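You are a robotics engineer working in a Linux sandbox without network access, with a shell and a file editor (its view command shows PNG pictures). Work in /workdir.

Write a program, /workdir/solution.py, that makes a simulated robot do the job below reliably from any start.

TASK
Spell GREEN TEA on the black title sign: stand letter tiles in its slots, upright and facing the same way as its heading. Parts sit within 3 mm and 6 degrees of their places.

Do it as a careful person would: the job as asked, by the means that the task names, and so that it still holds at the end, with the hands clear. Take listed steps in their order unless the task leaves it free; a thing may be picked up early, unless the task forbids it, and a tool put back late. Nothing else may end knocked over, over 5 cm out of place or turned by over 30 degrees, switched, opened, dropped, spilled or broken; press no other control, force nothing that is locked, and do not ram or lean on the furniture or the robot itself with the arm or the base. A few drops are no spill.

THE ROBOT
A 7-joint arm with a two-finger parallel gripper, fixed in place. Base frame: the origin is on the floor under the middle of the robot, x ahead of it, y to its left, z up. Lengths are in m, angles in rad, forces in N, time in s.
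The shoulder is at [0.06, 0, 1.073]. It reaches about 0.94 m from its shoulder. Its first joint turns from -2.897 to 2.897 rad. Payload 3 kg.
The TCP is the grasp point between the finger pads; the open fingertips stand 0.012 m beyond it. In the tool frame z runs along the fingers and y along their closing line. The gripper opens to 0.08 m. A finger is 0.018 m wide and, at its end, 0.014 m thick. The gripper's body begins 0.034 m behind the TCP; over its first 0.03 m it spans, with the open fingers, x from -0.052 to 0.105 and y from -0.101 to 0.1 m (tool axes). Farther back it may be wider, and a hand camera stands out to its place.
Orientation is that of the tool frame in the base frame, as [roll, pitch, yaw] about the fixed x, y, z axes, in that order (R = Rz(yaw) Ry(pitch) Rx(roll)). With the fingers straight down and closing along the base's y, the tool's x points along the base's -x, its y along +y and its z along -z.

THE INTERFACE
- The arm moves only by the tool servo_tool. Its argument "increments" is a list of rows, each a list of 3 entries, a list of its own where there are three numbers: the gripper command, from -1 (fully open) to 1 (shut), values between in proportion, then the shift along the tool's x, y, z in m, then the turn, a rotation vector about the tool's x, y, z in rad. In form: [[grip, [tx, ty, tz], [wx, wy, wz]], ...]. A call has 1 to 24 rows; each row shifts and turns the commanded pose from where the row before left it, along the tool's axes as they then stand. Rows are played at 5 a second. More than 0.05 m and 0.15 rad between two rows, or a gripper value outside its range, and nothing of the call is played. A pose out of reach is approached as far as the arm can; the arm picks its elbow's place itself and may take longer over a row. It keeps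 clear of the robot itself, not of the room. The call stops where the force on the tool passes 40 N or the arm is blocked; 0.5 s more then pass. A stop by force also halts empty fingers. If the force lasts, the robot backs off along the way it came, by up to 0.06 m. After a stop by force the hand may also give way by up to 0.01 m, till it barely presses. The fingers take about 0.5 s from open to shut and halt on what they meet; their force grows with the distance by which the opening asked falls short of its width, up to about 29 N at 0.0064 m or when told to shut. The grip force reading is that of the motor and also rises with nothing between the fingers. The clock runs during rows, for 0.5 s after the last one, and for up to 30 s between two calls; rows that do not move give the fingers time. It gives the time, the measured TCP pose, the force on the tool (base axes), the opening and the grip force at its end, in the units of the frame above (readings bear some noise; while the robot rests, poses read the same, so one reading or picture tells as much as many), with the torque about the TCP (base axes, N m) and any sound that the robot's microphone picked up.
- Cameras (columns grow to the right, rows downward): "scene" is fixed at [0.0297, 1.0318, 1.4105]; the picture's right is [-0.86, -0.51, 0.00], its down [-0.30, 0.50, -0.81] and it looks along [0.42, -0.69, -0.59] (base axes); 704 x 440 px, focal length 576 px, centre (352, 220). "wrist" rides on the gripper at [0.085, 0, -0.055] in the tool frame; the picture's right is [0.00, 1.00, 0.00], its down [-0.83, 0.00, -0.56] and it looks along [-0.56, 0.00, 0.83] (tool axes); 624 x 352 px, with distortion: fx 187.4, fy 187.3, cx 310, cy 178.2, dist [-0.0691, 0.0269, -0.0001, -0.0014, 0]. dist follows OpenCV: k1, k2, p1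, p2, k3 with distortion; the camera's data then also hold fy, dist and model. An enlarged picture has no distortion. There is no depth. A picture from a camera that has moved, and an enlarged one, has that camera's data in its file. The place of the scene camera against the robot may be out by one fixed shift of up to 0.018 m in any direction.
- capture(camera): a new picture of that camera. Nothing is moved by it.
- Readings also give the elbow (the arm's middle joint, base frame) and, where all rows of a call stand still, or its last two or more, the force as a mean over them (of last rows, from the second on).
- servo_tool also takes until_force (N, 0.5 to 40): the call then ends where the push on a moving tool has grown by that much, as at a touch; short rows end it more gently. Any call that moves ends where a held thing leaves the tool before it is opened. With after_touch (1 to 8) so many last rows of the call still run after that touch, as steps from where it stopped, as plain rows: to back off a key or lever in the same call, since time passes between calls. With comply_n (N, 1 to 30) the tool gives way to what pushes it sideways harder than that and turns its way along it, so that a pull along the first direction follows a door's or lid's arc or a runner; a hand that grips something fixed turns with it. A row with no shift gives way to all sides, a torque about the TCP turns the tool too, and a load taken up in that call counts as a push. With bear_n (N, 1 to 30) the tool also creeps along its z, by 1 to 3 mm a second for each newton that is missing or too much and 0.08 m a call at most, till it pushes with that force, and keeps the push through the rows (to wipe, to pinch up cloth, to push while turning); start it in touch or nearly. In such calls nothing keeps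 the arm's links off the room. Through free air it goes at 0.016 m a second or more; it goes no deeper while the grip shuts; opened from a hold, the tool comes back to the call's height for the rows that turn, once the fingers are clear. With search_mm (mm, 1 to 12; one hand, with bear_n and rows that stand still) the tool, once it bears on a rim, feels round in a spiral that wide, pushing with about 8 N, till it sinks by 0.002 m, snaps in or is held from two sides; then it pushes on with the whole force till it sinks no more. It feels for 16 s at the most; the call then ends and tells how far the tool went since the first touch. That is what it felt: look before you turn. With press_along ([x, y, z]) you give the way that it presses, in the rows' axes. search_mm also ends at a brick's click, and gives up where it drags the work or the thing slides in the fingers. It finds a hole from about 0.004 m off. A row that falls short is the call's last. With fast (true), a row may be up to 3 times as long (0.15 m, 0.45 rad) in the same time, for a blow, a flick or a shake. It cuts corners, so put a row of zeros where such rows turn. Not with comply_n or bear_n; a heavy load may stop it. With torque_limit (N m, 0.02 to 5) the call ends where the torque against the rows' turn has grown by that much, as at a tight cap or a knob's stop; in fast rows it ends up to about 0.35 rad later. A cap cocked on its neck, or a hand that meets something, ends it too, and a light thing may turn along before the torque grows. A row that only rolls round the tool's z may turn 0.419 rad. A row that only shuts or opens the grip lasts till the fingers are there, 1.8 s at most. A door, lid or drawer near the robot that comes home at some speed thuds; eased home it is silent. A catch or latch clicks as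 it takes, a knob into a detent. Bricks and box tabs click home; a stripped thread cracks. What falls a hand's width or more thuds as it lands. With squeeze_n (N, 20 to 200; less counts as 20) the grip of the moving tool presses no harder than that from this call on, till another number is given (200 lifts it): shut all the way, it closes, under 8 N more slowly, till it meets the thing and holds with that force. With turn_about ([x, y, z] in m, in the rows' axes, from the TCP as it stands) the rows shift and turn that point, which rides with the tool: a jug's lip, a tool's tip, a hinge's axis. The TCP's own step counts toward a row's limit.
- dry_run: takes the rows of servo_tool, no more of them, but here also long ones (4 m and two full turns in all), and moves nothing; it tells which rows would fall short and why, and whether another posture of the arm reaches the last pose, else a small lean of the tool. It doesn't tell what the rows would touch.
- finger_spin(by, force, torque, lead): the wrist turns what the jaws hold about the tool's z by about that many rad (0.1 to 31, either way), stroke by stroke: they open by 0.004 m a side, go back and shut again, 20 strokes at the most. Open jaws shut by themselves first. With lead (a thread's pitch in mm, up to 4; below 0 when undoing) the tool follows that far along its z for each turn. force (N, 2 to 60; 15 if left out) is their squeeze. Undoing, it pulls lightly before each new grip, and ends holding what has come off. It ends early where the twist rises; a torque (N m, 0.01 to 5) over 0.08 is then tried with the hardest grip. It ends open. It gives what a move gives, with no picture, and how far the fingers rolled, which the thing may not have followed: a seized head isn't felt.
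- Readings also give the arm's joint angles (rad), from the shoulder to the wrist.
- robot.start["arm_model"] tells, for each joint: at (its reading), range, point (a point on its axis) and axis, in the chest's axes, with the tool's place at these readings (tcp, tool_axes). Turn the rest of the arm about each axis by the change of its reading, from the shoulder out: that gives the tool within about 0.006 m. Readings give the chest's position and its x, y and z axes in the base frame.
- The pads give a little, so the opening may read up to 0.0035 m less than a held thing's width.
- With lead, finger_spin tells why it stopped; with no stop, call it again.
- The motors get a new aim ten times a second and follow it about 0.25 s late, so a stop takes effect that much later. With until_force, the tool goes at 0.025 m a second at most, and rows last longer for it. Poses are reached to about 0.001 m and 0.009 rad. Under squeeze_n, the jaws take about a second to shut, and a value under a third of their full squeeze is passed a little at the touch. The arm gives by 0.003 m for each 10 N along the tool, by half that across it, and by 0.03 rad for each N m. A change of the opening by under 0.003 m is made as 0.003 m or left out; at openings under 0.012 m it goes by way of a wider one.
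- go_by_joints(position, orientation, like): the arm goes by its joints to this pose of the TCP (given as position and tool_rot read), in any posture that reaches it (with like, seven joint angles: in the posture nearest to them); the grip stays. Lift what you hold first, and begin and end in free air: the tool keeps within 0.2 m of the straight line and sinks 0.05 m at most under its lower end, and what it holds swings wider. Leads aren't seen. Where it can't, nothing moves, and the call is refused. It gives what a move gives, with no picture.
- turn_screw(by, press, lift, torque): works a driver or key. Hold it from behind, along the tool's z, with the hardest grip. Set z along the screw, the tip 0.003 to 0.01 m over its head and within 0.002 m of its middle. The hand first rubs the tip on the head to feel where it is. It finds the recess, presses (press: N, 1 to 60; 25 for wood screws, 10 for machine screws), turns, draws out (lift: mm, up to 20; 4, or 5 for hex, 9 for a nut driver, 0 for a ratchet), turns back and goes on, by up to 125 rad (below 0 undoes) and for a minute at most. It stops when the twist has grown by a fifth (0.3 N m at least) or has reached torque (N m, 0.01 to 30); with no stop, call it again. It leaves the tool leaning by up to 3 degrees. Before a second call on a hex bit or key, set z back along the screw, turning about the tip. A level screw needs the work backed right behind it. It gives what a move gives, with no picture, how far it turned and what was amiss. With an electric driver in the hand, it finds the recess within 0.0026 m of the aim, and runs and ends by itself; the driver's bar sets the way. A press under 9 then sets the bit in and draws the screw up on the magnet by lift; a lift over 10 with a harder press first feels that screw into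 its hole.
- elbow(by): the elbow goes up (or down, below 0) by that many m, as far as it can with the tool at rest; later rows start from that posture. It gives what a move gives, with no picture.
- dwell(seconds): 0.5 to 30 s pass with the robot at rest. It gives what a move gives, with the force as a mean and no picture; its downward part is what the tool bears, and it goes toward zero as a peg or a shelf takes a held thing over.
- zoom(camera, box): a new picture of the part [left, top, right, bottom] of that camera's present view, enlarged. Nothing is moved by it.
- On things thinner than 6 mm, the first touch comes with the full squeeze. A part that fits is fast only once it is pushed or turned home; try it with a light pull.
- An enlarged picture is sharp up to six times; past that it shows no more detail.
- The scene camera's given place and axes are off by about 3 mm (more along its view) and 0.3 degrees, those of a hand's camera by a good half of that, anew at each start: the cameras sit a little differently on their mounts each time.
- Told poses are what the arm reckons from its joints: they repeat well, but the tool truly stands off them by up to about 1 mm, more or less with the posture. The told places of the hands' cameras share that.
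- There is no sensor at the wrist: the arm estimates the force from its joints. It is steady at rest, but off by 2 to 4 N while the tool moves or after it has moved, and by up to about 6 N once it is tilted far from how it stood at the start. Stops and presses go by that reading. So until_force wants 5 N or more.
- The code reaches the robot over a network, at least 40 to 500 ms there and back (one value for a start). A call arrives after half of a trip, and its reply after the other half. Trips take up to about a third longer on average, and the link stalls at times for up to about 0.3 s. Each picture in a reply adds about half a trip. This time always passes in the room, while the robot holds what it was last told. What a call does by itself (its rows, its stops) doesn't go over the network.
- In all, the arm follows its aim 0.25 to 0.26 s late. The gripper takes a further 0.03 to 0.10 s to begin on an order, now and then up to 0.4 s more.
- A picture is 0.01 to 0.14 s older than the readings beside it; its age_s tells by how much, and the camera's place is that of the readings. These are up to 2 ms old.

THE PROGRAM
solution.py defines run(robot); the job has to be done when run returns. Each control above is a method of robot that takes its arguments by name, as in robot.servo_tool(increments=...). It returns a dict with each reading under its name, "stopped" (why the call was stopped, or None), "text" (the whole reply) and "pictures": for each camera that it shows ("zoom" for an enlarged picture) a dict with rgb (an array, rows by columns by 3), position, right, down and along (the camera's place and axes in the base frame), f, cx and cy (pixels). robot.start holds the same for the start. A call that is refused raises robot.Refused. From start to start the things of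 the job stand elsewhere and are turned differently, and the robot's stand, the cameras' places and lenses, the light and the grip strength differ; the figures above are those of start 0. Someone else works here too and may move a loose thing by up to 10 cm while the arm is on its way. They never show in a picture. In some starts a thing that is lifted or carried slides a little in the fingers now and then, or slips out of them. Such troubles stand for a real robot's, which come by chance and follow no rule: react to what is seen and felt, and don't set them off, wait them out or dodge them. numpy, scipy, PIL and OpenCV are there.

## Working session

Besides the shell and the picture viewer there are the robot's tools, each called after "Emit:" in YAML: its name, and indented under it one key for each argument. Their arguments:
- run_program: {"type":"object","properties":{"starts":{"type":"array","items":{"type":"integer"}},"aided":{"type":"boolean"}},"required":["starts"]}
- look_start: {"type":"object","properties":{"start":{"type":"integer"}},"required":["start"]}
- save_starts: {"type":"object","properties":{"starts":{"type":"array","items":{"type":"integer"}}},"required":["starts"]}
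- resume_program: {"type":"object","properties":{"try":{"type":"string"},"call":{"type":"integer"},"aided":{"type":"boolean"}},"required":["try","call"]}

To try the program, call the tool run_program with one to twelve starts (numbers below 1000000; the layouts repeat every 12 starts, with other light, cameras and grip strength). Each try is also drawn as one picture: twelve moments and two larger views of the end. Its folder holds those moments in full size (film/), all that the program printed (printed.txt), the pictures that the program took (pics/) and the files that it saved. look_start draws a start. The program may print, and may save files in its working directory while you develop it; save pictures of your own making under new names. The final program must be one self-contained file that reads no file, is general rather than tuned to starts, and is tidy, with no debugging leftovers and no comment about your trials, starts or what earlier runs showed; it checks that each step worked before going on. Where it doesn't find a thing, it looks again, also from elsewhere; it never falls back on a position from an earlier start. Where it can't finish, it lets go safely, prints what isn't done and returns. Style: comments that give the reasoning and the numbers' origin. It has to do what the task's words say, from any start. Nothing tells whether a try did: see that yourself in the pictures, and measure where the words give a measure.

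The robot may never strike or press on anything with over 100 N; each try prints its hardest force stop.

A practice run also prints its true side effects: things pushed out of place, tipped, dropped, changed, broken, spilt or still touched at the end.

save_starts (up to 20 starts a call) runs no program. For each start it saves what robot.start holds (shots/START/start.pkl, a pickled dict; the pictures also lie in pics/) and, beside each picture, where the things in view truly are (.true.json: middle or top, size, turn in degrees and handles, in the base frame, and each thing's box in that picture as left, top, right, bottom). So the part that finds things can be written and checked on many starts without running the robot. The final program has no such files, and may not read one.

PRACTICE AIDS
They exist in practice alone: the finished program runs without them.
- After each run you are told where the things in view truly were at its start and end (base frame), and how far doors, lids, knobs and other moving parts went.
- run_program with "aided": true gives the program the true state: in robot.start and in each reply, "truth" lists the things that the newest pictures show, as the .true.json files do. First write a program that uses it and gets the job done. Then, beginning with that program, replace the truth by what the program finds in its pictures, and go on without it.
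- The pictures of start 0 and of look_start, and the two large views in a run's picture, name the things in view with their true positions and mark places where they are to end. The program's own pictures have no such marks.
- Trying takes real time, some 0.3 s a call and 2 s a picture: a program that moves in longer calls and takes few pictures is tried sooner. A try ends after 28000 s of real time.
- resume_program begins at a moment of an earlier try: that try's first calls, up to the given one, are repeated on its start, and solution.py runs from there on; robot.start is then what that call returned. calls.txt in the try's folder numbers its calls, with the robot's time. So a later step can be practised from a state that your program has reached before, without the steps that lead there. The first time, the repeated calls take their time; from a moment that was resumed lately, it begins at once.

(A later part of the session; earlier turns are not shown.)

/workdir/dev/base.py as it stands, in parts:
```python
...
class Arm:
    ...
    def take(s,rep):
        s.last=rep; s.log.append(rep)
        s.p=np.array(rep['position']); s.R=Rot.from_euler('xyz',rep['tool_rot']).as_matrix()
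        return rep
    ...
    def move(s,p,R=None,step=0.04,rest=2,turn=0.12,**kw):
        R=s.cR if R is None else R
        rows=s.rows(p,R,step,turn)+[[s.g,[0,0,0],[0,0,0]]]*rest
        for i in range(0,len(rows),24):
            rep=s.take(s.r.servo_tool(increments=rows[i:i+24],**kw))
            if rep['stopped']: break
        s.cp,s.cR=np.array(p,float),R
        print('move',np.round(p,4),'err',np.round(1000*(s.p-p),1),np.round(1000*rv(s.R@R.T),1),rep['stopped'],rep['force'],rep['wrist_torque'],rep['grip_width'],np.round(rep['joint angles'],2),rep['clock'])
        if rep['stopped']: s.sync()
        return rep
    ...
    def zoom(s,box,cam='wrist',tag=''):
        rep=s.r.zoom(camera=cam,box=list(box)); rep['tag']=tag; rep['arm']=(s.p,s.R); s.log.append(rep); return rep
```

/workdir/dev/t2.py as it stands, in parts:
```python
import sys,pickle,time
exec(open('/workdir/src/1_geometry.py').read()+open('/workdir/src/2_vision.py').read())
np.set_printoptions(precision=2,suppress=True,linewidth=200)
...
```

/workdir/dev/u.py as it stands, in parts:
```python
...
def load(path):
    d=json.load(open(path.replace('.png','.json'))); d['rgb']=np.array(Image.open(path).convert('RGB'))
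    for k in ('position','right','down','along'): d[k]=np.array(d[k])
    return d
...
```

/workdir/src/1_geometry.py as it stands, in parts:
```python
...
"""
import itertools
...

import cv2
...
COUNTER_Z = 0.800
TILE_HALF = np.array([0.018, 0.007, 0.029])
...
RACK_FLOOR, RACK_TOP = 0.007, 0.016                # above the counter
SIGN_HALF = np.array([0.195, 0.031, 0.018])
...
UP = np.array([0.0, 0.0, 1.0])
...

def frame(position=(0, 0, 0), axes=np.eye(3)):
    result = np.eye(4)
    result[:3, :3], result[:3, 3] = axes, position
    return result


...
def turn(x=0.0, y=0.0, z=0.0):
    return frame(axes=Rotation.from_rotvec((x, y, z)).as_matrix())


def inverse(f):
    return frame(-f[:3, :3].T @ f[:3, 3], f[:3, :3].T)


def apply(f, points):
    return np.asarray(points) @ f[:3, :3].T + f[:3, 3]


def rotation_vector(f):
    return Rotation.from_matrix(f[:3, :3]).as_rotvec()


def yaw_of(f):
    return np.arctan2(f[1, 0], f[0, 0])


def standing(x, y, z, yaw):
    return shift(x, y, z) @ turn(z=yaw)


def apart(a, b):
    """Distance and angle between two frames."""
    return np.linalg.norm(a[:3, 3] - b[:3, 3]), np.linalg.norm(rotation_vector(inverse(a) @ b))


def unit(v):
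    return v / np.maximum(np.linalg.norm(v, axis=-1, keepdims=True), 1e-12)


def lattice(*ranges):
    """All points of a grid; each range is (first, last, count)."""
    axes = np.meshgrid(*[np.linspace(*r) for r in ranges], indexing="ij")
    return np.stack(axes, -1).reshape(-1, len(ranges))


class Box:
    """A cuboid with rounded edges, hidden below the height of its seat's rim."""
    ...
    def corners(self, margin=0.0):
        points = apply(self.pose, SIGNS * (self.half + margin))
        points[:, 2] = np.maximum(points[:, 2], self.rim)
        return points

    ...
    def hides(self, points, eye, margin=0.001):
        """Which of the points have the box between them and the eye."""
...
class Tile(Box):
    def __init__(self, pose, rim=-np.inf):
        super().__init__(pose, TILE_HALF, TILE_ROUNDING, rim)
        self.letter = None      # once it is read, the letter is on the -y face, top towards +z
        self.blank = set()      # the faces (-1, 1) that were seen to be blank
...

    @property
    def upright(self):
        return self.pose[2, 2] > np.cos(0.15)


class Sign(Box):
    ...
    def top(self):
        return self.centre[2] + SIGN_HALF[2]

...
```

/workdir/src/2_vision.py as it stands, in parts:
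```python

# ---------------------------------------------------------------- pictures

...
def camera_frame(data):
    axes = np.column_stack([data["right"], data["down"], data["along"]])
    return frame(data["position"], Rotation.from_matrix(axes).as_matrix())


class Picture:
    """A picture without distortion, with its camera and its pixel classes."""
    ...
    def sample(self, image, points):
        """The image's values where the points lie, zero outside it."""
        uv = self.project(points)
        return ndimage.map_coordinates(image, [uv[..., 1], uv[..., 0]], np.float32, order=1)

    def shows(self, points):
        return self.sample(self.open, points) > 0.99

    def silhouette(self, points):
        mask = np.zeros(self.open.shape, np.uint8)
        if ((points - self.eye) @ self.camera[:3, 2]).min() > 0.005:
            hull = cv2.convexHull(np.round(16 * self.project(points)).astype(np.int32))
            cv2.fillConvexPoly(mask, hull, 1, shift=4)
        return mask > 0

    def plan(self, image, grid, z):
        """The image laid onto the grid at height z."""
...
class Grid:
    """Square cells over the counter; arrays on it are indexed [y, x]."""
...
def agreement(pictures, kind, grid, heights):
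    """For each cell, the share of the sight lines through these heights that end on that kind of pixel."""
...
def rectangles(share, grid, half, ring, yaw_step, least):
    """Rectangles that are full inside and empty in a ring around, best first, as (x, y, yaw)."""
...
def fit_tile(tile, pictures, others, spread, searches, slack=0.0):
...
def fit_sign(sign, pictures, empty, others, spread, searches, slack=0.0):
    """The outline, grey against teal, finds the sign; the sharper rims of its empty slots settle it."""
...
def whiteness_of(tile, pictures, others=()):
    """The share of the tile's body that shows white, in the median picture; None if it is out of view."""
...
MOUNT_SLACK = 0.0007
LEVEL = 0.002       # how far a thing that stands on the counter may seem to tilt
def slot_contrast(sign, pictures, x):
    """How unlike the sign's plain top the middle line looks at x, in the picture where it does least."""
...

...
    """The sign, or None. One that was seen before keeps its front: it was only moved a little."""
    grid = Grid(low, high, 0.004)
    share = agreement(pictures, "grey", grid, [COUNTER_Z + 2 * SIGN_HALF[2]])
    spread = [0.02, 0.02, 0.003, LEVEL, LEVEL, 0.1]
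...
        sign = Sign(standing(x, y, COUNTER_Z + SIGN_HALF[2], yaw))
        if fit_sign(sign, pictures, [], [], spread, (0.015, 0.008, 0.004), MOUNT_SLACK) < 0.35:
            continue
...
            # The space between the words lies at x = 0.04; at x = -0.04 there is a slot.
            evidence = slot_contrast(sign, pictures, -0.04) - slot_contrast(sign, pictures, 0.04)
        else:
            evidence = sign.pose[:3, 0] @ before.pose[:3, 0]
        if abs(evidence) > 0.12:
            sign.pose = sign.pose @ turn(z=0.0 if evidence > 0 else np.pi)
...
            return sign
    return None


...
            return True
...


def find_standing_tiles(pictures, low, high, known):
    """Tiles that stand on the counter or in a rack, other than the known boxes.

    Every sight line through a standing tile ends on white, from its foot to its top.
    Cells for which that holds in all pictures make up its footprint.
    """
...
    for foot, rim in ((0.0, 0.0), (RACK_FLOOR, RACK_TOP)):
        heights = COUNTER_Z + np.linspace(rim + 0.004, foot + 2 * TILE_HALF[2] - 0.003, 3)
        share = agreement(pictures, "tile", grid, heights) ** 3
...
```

View /workdir/dev/m.png

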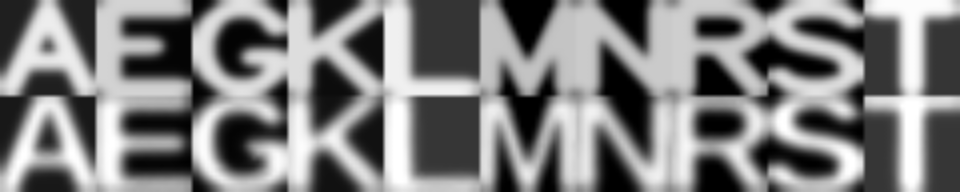

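```bash
cd /workdir && python - <<'E'
s=open('src/2_vision.py').read()
a=s.index('def find_sign(')
s=s[:a]+'''def find_sign(pictures, low, high, empty, before=None):
    """The sign, or None. One that was seen before keeps its front: it was only moved a little."""
    grid = Grid(low, high, 0.004)
    share = agreement(pictures, "grey", grid, [COUNTER_Z + 2 * SIGN_HALF[2]])
    spread = [0.02, 0.02, 0.003, LEVEL, LEVEL, 0.1]
    for x, y, yaw in rectangles(share, grid, SIGN_HALF, 0.025, np.radians(3), 0.25)[:4]:
        sign = Sign(standing(x, y, COUNTER_Z + SIGN_HALF[2], yaw))
        if fit_sign(sign, pictures, [], [], spread, (0.015, 0.008, 0.004), MOUNT_SLACK) < 0.35:
            continue
        if before is None:
            # The space between the words lies at x = 0.04; at x = -0.04 there is a slot.
            evidence = slot_contrast(sign, pictures, -0.04) - slot_contrast(sign, pictures, 0.04)
        else:
            evidence = sign.pose[:3, 0] @ before.pose[:3, 0]
        if abs(evidence) > 0.12:
            sign.pose = sign.pose @ turn(z=0.0 if evidence > 0 else np.pi)
            fit_sign(sign, pictures, empty, [], spread, (0.003, 0.002), MOUNT_SLACK)
            return sign
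    return None


def stands_on_counter(tile, pictures):
    """Whether the counter shows right before a face of the tile; a rack reaches out 0.02 m there."""
    for picture, side in itertools.product(pictures, (-1, 1)):
        before = apply(tile.pose, lattice((-0.012, 0.012, 5), (0.012 * side, 0.012 * side, 1), (0, 0, 1)))
        before[:, 2] = COUNTER_Z
        if picture.sample(picture.counter & picture.open, before).mean() > 0.75:
            return True
    return False


def find_standing_tiles(pictures, low, high, known):
    """Tiles that stand on the counter or in a rack, other than the known boxes.

    Every sight line through a standing tile ends on white, from its foot to its top.
    Cells for which that holds in all pictures make up its footprint.
    """
    grid, guesses = Grid(low, high, 0.002), []
    for foot, rim in ((0.0, 0.0), (RACK_FLOOR, RACK_TOP)):
        heights = COUNTER_Z + np.linspace(rim + 0.004, foot + 2 * TILE_HALF[2] - 0.003, 3)
        share = agreement(pictures, "tile", grid, heights) ** 3
        for x, y, yaw in rectangles(share, grid, TILE_HALF, 0.008, np.radians(7.5), 0.35)[:30]:
            tile = Tile(standing(x, y, COUNTER_Z + foot + TILE_HALF[2], yaw), COUNTER_Z + rim)
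            if stands_on_counter(tile, pictures) == (rim == 0):
                guesses.append(tile)
    return confirm(guesses, pictures, known, [0.005, 0.005, 0.003, LEVEL, LEVEL, 0.15])


def confirm(guesses, pictures, known, spread):
    """Fits the guessed tiles and keeps those that match the pictures and are not inside a better one."""
    scores = []
    for tile in guesses:
        others = known + [t for t in guesses if 0.025 < np.linalg.norm(t.centre - tile.centre) < 0.15]
        share = fit_tile(tile, pictures, others, spread, (0.005, 0.003, 0.002), MOUNT_SLACK)
        scores.append(share * (whiteness_of(tile, pictures, known) or 0.0) ** 2)
    tiles = []
    for k in np.argsort(scores)[::-1]:
        core = apply(guesses[k].pose, lattice((-0.7, 0.7, 3), (0, 0, 1), (-0.8, 0.8, 3)) * TILE_HALF)
        if scores[k] > 0.45 and all(box.distance(core).min() > 0 for box in known + tiles):
            tiles.append(guesses[k])
    return tiles


# ---------------------------------------------------------------- reading letters

# The face without its rounded border, as a reader sees it, in cells of 0.5 mm.
FACE = lattice((0.026, -0.026, 105), (-0.0155, 0.0155, 63)).reshape(105, 63, 2)


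def pattern_of(ink):
    """The ink stretched to fill a square, so that the letter's size and place do not count."""
    rows, columns = np.nonzero(ink > 0.5)
    cut = ink[rows.min():rows.max() + 1, columns.min():columns.max() + 1].astype(np.float32)
    square = cv2.GaussianBlur(cv2.resize(cut, (24, 24), interpolation=cv2.INTER_AREA), (0, 0), 1.0)
    return unit((square - square.mean()).ravel())


# OpenCV's stroke font, drawn this bold, correlates with the tiles' letters by about 0.9.
PATTERNS = {letter: pattern_of(cv2.putText(np.zeros((170, 170), np.uint8), letter, (30, 130),
                                           cv2.FONT_HERSHEY_SIMPLEX, 4, 1, 15))
            for letter in string.ascii_uppercase}


def ink_on(tile, side, picture, others):
    """How much of the light each cell of a face takes away; None if the face is not in plain view."""
    points = apply(tile.pose, np.dstack([-side * FACE[..., 1], np.full(FACE.shape[:2], side * TILE_HALF[1]),
                                         FACE[..., 0]]))
    if side * tile.pose[:3, 1] @ unit(picture.eye - tile.centre) < 0.25:
        return None
    seen = picture.shows(points) & (points[..., 2] > tile.rim + 0.002)
    for box in others:
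        seen &= ~box.hides(points, picture.eye)
    seen &= picture.sample(picture.tile, points) > 0.5
    if seen[:76].mean() < 0.85 and seen[-76:].mean() < 0.85 or seen[30:-30].mean() < 0.85:
        return None
    red = np.where(seen, picture.sample(picture.rgb[..., 0], points), 0)
    # Closing wipes out the strokes, 5 mm wide, and leaves the bare face with its shading.
    return seen * (1 - red / np.maximum(ndimage.grey_closing(red, (21, 21)), 1e-3))


def read(tile, pictures, others):
    """Notes on the tile what its faces show, and turns its frame so that the letter reads upright."""
    best = (0.0, None, None)
    for picture, side in itertools.product(pictures, (-1, 1)):
        ink = ink_on(tile, side, picture, others)
        if ink is None:
            continue
        strength = np.percentile(ink, 96)
        if strength < 0.15:     # strokes take away 0.3 even in a blurred picture
            tile.blank.add(side)
            continue
        ink = np.minimum(ink / strength, 1)
        parts = ndimage.label(ink > 0.5)[0]
        strokes = parts == np.bincount(parts[parts > 0]).argmax()
        ink *= ndimage.binary_dilation(strokes, iterations=3)
        rows = np.nonzero(strokes)[0]
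        # The letters sit 6 mm above the middle, which tells which end is up.
        inverted = rows.min() + rows.max() > len(ink)
        pattern = pattern_of(ink[::-1, ::-1] if inverted else ink)
        letter = max(PATTERNS, key=lambda name: PATTERNS[name] @ pattern)
        if np.ptp(rows) > 30 and PATTERNS[letter] @ pattern > best[0]:
            best = (PATTERNS[letter] @ pattern, letter, turn(z=np.pi * (side > 0)) @ turn(y=np.pi * inverted))
    if best[0] > 0.72:
        tile.letter, tile.pose, tile.blank = best[1], tile.pose @ best[2], {1}
'''
open('src/2_vision.py','w').write(s)
s=open('src/1_geometry.py').read()
s=s.replace("import itertools\n","import itertools\nimport string\n")
s=s.replace('''        self.blank = set()      # the faces (-1, 1) that were seen to be blank
''','''        self.blank = set()      # the faces (-1, 1) that were seen to be blank
        self.looks = 0          # how often it was the object of a close look
''')
open('src/1_geometry.py','w').write(s)
E
cat > src/3_arm.py <<'E'


# ---------------------------------------------------------------- the arm

SHOULDER = np.array([0.06, 0.0, 1.073])
# From the arm model: the wrist's middle lies this far behind the TCP and beside the
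# tool's axis, and comes no farther from the shoulder than this.
WRIST_BEHIND, WRIST_BESIDE, WRIST_REACH = 0.207, 0.088, 0.719
# The last joint's range less 0.15; it reads zero where the tool's x points at the robot.
ROLL_LOW, ROLL_HIGH = -3.50, 1.93
FULL_OPENING = 0.08
FINGERTIP = 0.012       # beyond the TCP


class Surprise(Exception):
    """A step did not go as planned, so what is known of the counter may be out of date."""


def azimuth(point):
    return np.arctan2(point[1] - SHOULDER[1], point[0] - SHOULDER[0])


def radius(point):
    return np.linalg.norm((point - SHOULDER)[:2])


def hanging(position, heading, tilt=(0, 0, 0)):
    """A tool that points down with its x along the heading, then tilted by a rotation vector."""
    return frame(position) @ turn(*tilt) @ turn(z=heading) @ turn(x=np.pi)


def outward_tilt(bearing, angle):
    """The tilt that swings the fingers away from the robot."""
    return angle * np.array([np.sin(bearing), -np.cos(bearing), 0])


def tilt_and_roll(tool):
    """The tool's tilt from hanging, and about what the last joint reads there."""
    axis = np.cross(-UP, tool[:3, 2])
    tilt = unit(axis) * np.arctan2(np.linalg.norm(axis), -tool[2, 2])
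    roll = azimuth(tool[:3, 3]) + np.pi - yaw_of(turn(*-tilt) @ tool)
    cut = (ROLL_LOW + ROLL_HIGH) / 2 - np.pi
    return tilt, (roll - cut) % (2 * np.pi) + cut


def spare_reach(tool):
    x, y, z = apply(inverse(tool), SHOULDER)
    return WRIST_REACH - np.hypot(z + WRIST_BEHIND, np.hypot(x, y) - WRIST_BESIDE)


def reachable(tool, spare=0.003):
    return spare_reach(tool) > spare and ROLL_LOW < tilt_and_roll(tool)[1] < ROLL_HIGH


def path(start, goal, step, angle):
    """Poses on the straight way to the goal. The tool turns the way round that the last joint allows."""
    ends = []
    for tool in (start, goal):
        tilt, roll = tilt_and_roll(tool)
        ends.append(np.concatenate([tool[:3, 3], [azimuth(tool[:3, 3]) + np.pi - roll], tilt]))
    way = ends[1] - ends[0]
    count = int(max(np.linalg.norm(way[:3]) / step, (abs(way[3]) + np.linalg.norm(way[4:])) / angle)) + 1
    return [hanging(v[:3], v[3], v[4:]) for v in np.linspace(ends[0], ends[1], count + 1)[1:]]


def spanning(tool, low, high):
    low, high = np.array(low), np.array(high)
    return Box(tool @ frame((low + high) / 2), np.abs(high - low) / 2)


def fingers(tool, opening):
    """Each finger's tip as the data give it, and its thicker shank as the wrist camera shows it."""
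    boxes = []
    for side in (-1, 1):
        pad = side * opening / 2
        boxes.append(spanning(tool, (-0.009, pad, -0.007), (0.009, pad + side * 0.014, FINGERTIP)))
        boxes.append(spanning(tool, (-0.011, pad, -0.034), (0.011, pad + side * 0.026, -0.007)))
    return boxes


def hand_body(tool):
    """The gripper's body with the camera, as the data give it, and the wrist behind it."""
    return [spanning(tool, (-0.052, -0.101, -0.11), (0.105, 0.101, -0.034)),
            spanning(tool, (-0.06, -0.06, -0.25), (0.06, 0.06, -0.11))]


class Arm:
    """Moves the tool between poses and takes pictures with the camera on it."""

    def __init__(self, robot):
        self.robot, self.command = robot, -1.0
        self.note(robot.start)
        self.aim = self.pose        # rows count from the commanded pose, not from the measured one
        data = robot.start["pictures"]["wrist"]
        self.mount = inverse(self.pose) @ camera_frame(data)
        self.lens = np.array([[data["f"], 0, data["cx"]], [0, data["fy"], data["cy"]], [0, 0, 1]])
        self.distortion, self.size = np.array(data["dist"], float), np.array(data["rgb"].shape[1::-1])

    def note(self, reply):
        self.pose = frame(reply["position"], Rotation.from_euler("xyz", reply["tool_rot"]).as_matrix())
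        self.opening = reply["grip_width"]
        return reply

    def rows(self, goals, step, angle):
        poses = [self.aim]
        for goal in goals:
            poses += path(poses[-1], goal, step, angle)
        steps = [inverse(a) @ b for a, b in zip(poses, poses[1:])]
        return [[self.command, s[:3, 3].tolist(), rotation_vector(s).tolist()] for s in steps]

    def still(self):
        return [[self.command, [0, 0, 0], [0, 0, 0]]]

    def can_reach(self, *goals):
        rows = self.rows(goals, 0.3, 0.7)
        return len(rows) > 24 or "short" not in self.robot.dry_run(increments=rows)["text"]

    def attempt(self, *goals, step=0.04, angle=0.13, touch=None):
        """Goes through the goals and tells whether it got to the last; with touch, that force ends the move."""
        rows = self.rows(goals, step, angle) + self.still()
        guard = {"until_force": touch} if touch else {}
        for first in range(0, len(rows), 24):
            stopped = self.note(self.robot.servo_tool(increments=rows[first:first + 24], **guard))["stopped"]
            if stopped:
                break
        # Friction in the joints leaves the tool up to 1.5 mm and 0.01 rad off its aim.
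        distance, turned = apart(self.pose, goals[-1])
        arrived = not stopped and distance < 0.008 and turned < 0.05
        self.aim = goals[-1] if arrived and distance < 0.002 and turned < 0.015 else self.pose
        return arrived

    def move(self, *goals, **how):
        if not self.attempt(*goals, **how):
            raise Surprise("the arm was stopped on its way")

    def grip(self, opening):
        self.command = float(np.clip(1 - 2 * opening / FULL_OPENING, -1, 1))
        self.note(self.robot.servo_tool(increments=self.still()))

    def pixels(self, tool, points):
        """Where the points lie in the camera's whole picture when the tool stands so."""
        seen = apply(inverse(tool @ self.mount), points)
        seen[:, 2] = np.maximum(seen[:, 2], 0.45 * np.hypot(seen[:, 0], seen[:, 1]) + 1e-6)
        return cv2.projectPoints(seen, np.zeros(3), np.zeros(3), self.lens, self.distortion)[0][:, 0]

    def picture(self, box, held=None):
        """An enlarged picture of that box of pixels, with the fingers and the held tile masked."""
        box = np.clip(np.reshape(box, (2, 2)), 0, self.size).astype(int).ravel().tolist()
        picture = Picture(self.robot.zoom(camera="wrist", box=box)["pictures"]["zoom"])
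        picture.tool = picture.camera @ inverse(self.mount)
        palm = spanning(picture.tool, (-0.033, -0.101, -0.05), (0.033, 0.101, -0.034))
        masked = fingers(picture.tool, self.opening) + [palm]
        for part in masked + ([] if held is None else [Tile(picture.tool @ held)]):
            picture.open &= ~picture.silhouette(part.corners(0.003))
        return picture

    def picture_of(self, points, held=None):
        pixels = self.pixels(self.pose, points)
        return self.picture([pixels.min(0), pixels.max(0)], held)
E
cat > dev/t4.py <<'E'
import sys,pickle,time,glob
exec(''.join(open(f).read() for f in sorted(glob.glob('/workdir/src/[123]_*.py'))))
np.set_printoptions(precision=1,suppress=True,linewidth=200)
for s in range(12):
    L=pickle.load(open(f'/workdir/runs/006_start{s}/log.pkl','rb')); T=pickle.load(open(f'/workdir/dev/truth{s}.pkl','rb'))
    t0=time.time()
    P=[Picture(r['pictures']['zoom']) for r in L if r.get('tag')=='survey']
    sign=find_sign(P,(-0.1,-0.2),(1.05,1.0),range(8))
    tiles=find_standing_tiles(P,(-0.1,-0.2),(1.05,1.0),[sign] if sign else [])
    for t in tiles: read(t,P,[o for o in tiles if o is not t]+[sign])
    TT=[t for t in T if t['name'].startswith('letter')]; out=[]
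    for t in tiles:
        k=min(TT,key=lambda x:np.linalg.norm(t.centre-x['centre'])); e=1000*(t.centre-k['centre']); dy=(np.degrees(yaw_of(t.pose))-k['yaw']+90)%180-90
        bad=(t.rim>0.81)!=(k['centre'][2]>0.833)
        out.append(k['name'][7]+(t.letter or '-_'[len(t.blank)>0])+('!' if bad else '')+('v' if t.pose[2,2]<0 else '')+(f'({np.abs(e).max():.0f},{dy:.0f})' if np.abs(e).max()>6 or abs(dy)>5 else ''))
    print(s,len(tiles),' '.join(sorted(out)),round(time.time()-t0,1))
for s in range(24):
    st=pickle.load(open(f'/workdir/shots/{s}/start.pkl','rb')); p=Picture(st['pictures']['scene'])
    g=Grid((-1,-1),(1.1,1),0.01); m=ndimage.binary_opening(p.plan(p.counter,g,0.8)>0.5,iterations=2); q=g.points()[m]-SHOULDER[:2]; r=np.hypot(*q.T); az=np.degrees(np.arctan2(q[:,1],q[:,0]))[r<0.9]
    T=pickle.load(open(f'/workdir/dev/truth{s%12}.pkl','rb')); ta=[np.degrees(azimuth(t['centre'])) for t in T if t['name'].startswith('letter')]
    print(s,np.percentile(az,[1,99]),np.array([min(ta),max(ta)]),round(r.min(),2),round(min(radius(np.array(t['centre'])) for t in T if t['name'].startswith('letter')),2))
E
python dev/t4.py
```

```text
0 12 a_ eE eE eE g_! kK lL mM n- rR sS tT 2.3
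1 12 aA e-! eE eE gG! kK lL mM nN rR sS(4,9) tT 2.1
2 11 aA e- eE eE gG(7,20) kK mM nN(7,20) rR sS tT 1.9
3 12 aA eE eE eE gG kK lL mM nN rR sS t_ 2.1
4 12 aA e- eE eE g-(4,21) kK l- mM nN rR sS tT 1.9
5 11 aA eE e_ gG kK l- m- nN rR sS t- 1.9
6 12 aA e- eE eE g- kK l- mM nN rR sS t_ 2.0
7 12 a_ eE eE e_! g-! kK(3,9) l-(6,30) mM nN(4,-5) rR sS tT 1.9
8 12 aA eE eE eE(6,-6) gG(6,1) kK lL mM n- rR sS tT 2.2
9 12 aA e- eE eE gG kK lL mM nN rR sS tT 2.3
10 12 aA e- eE eE g_ kK lL mM nN r-! sS tT 2.2
11 12 aA e- e- eE g-(3,21) kK l- m- nN rR s_ tT 2.1
0 [-6.  76.9] [13.  73.3] 0.52 0.66
1 [-7.9 80.7] [12.2 78.1] 0.49 0.61
2 [-0.7 74.3] [16.8 71.5] 0.58 0.7
3 [ 5.9 93.3] [ 7.3 77.8] 0.54 0.67
4 [-5.3 72.3] [14.4 78.6] 0.53 0.65
5 [-12.2  71.8] [ 1.2 65.3] 0.43 0.49
6 [  5.3 101.3] [10.6 83.2] 0.45 0.58
7 [-9.5 78.6] [13.2 81.8] 0.47 0.61
8 [ 2.8 95. ] [ 6.5 71.7] 0.53 0.63
9 [-4.  80.9] [19.3 77. ] 0.54 0.69
10 [-9.7 81.1] [ 3.1 67. ] 0.48 0.57
11 [ 3.3 99.3] [ 5.2 72.4] 0.47 0.55
12 [-5.2 75.4] [13.  73.3] 0.54 0.66
13 [-8.5 87.5] [12.2 78.1] 0.48 0.61
14 [ 2.  76.9] [16.8 71.5] 0.57 0.7
15 [ 4.1 94.9] [ 7.3 77.8] 0.53 0.67
16 [11.5 95.2] [14.4 78.6] 0.53 0.65
17 [ -2.  100.8] [ 1.2 65.3] 0.42 0.49
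18 [  0.9 103. ] [10.6 83.2] 0.42 0.58
19 [-10.2  90. ] [13.2 81.8] 0.46 0.61
20 [-3.5 79.6] [ 6.5 71.7] 0.52 0.63
21 [ 3.7 94. ] [19.3 77. ] 0.54 0.69
22 [-8.8 70.9] [ 3.1 67. ] 0.49 0.57
23 [ 1.6 97.1] [ 5.2 72.4] 0.49 0.55
```

```bash
cd /workdir && cat > dev/t5.py <<'E'
import sys,pickle,time,glob
exec(''.join(open(f).read() for f in sorted(glob.glob('/workdir/src/[123]_*.py'))))
ims=[]
for s in (2,6,10):
    L=pickle.load(open(f'/workdir/runs/006_start{s}/log.pkl','rb')); T=pickle.load(open(f'/workdir/dev/truth{s}.pkl','rb'))
    P=[Picture(r['pictures']['zoom']) for r in L if r.get('tag')=='survey']
    g=Grid((-0.05,-0.2),(1.1,1.05),0.005)
    row=[]
    mos=np.dstack([sum(p.plan(p.rgb[...,c],g,0.8) for p in P) for c in (2,1,0)])/np.maximum(sum(p.plan(p.open,g,0.8) for p in P),1)[...,None]
    row.append(np.clip(mos*90,0,255).astype(np.uint8))
    for thr in (0.1,0.55):
        H=np.full(g.shape,1.0)
        for z in (0.8+np.arange(0,0.2,0.015))[::-1]:
            H[agreement(P,'counter',g,[z])>thr]=z
        row.append(cv2.applyColorMap(((H-0.8)/0.2*255).astype(np.uint8),cv2.COLORMAP_JET))
    for im in row:
        for t in T:
            c=((np.array(t['centre'][:2])-g.low)/g.step).astype(int); cv2.circle(im,tuple(int(v) for v in c),1,(255,255,255) if 'letter' in t['name'] else (255,0,255),-1)
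    ims.append(np.hstack([im[::-1] for im in row]))
cv2.imwrite('dev/m.png',cv2.resize(np.vstack(ims),None,fx=1.8,fy=1.8,interpolation=cv2.INTER_NEAREST))
E
python dev/t5.py
```

```text
(no output)
```

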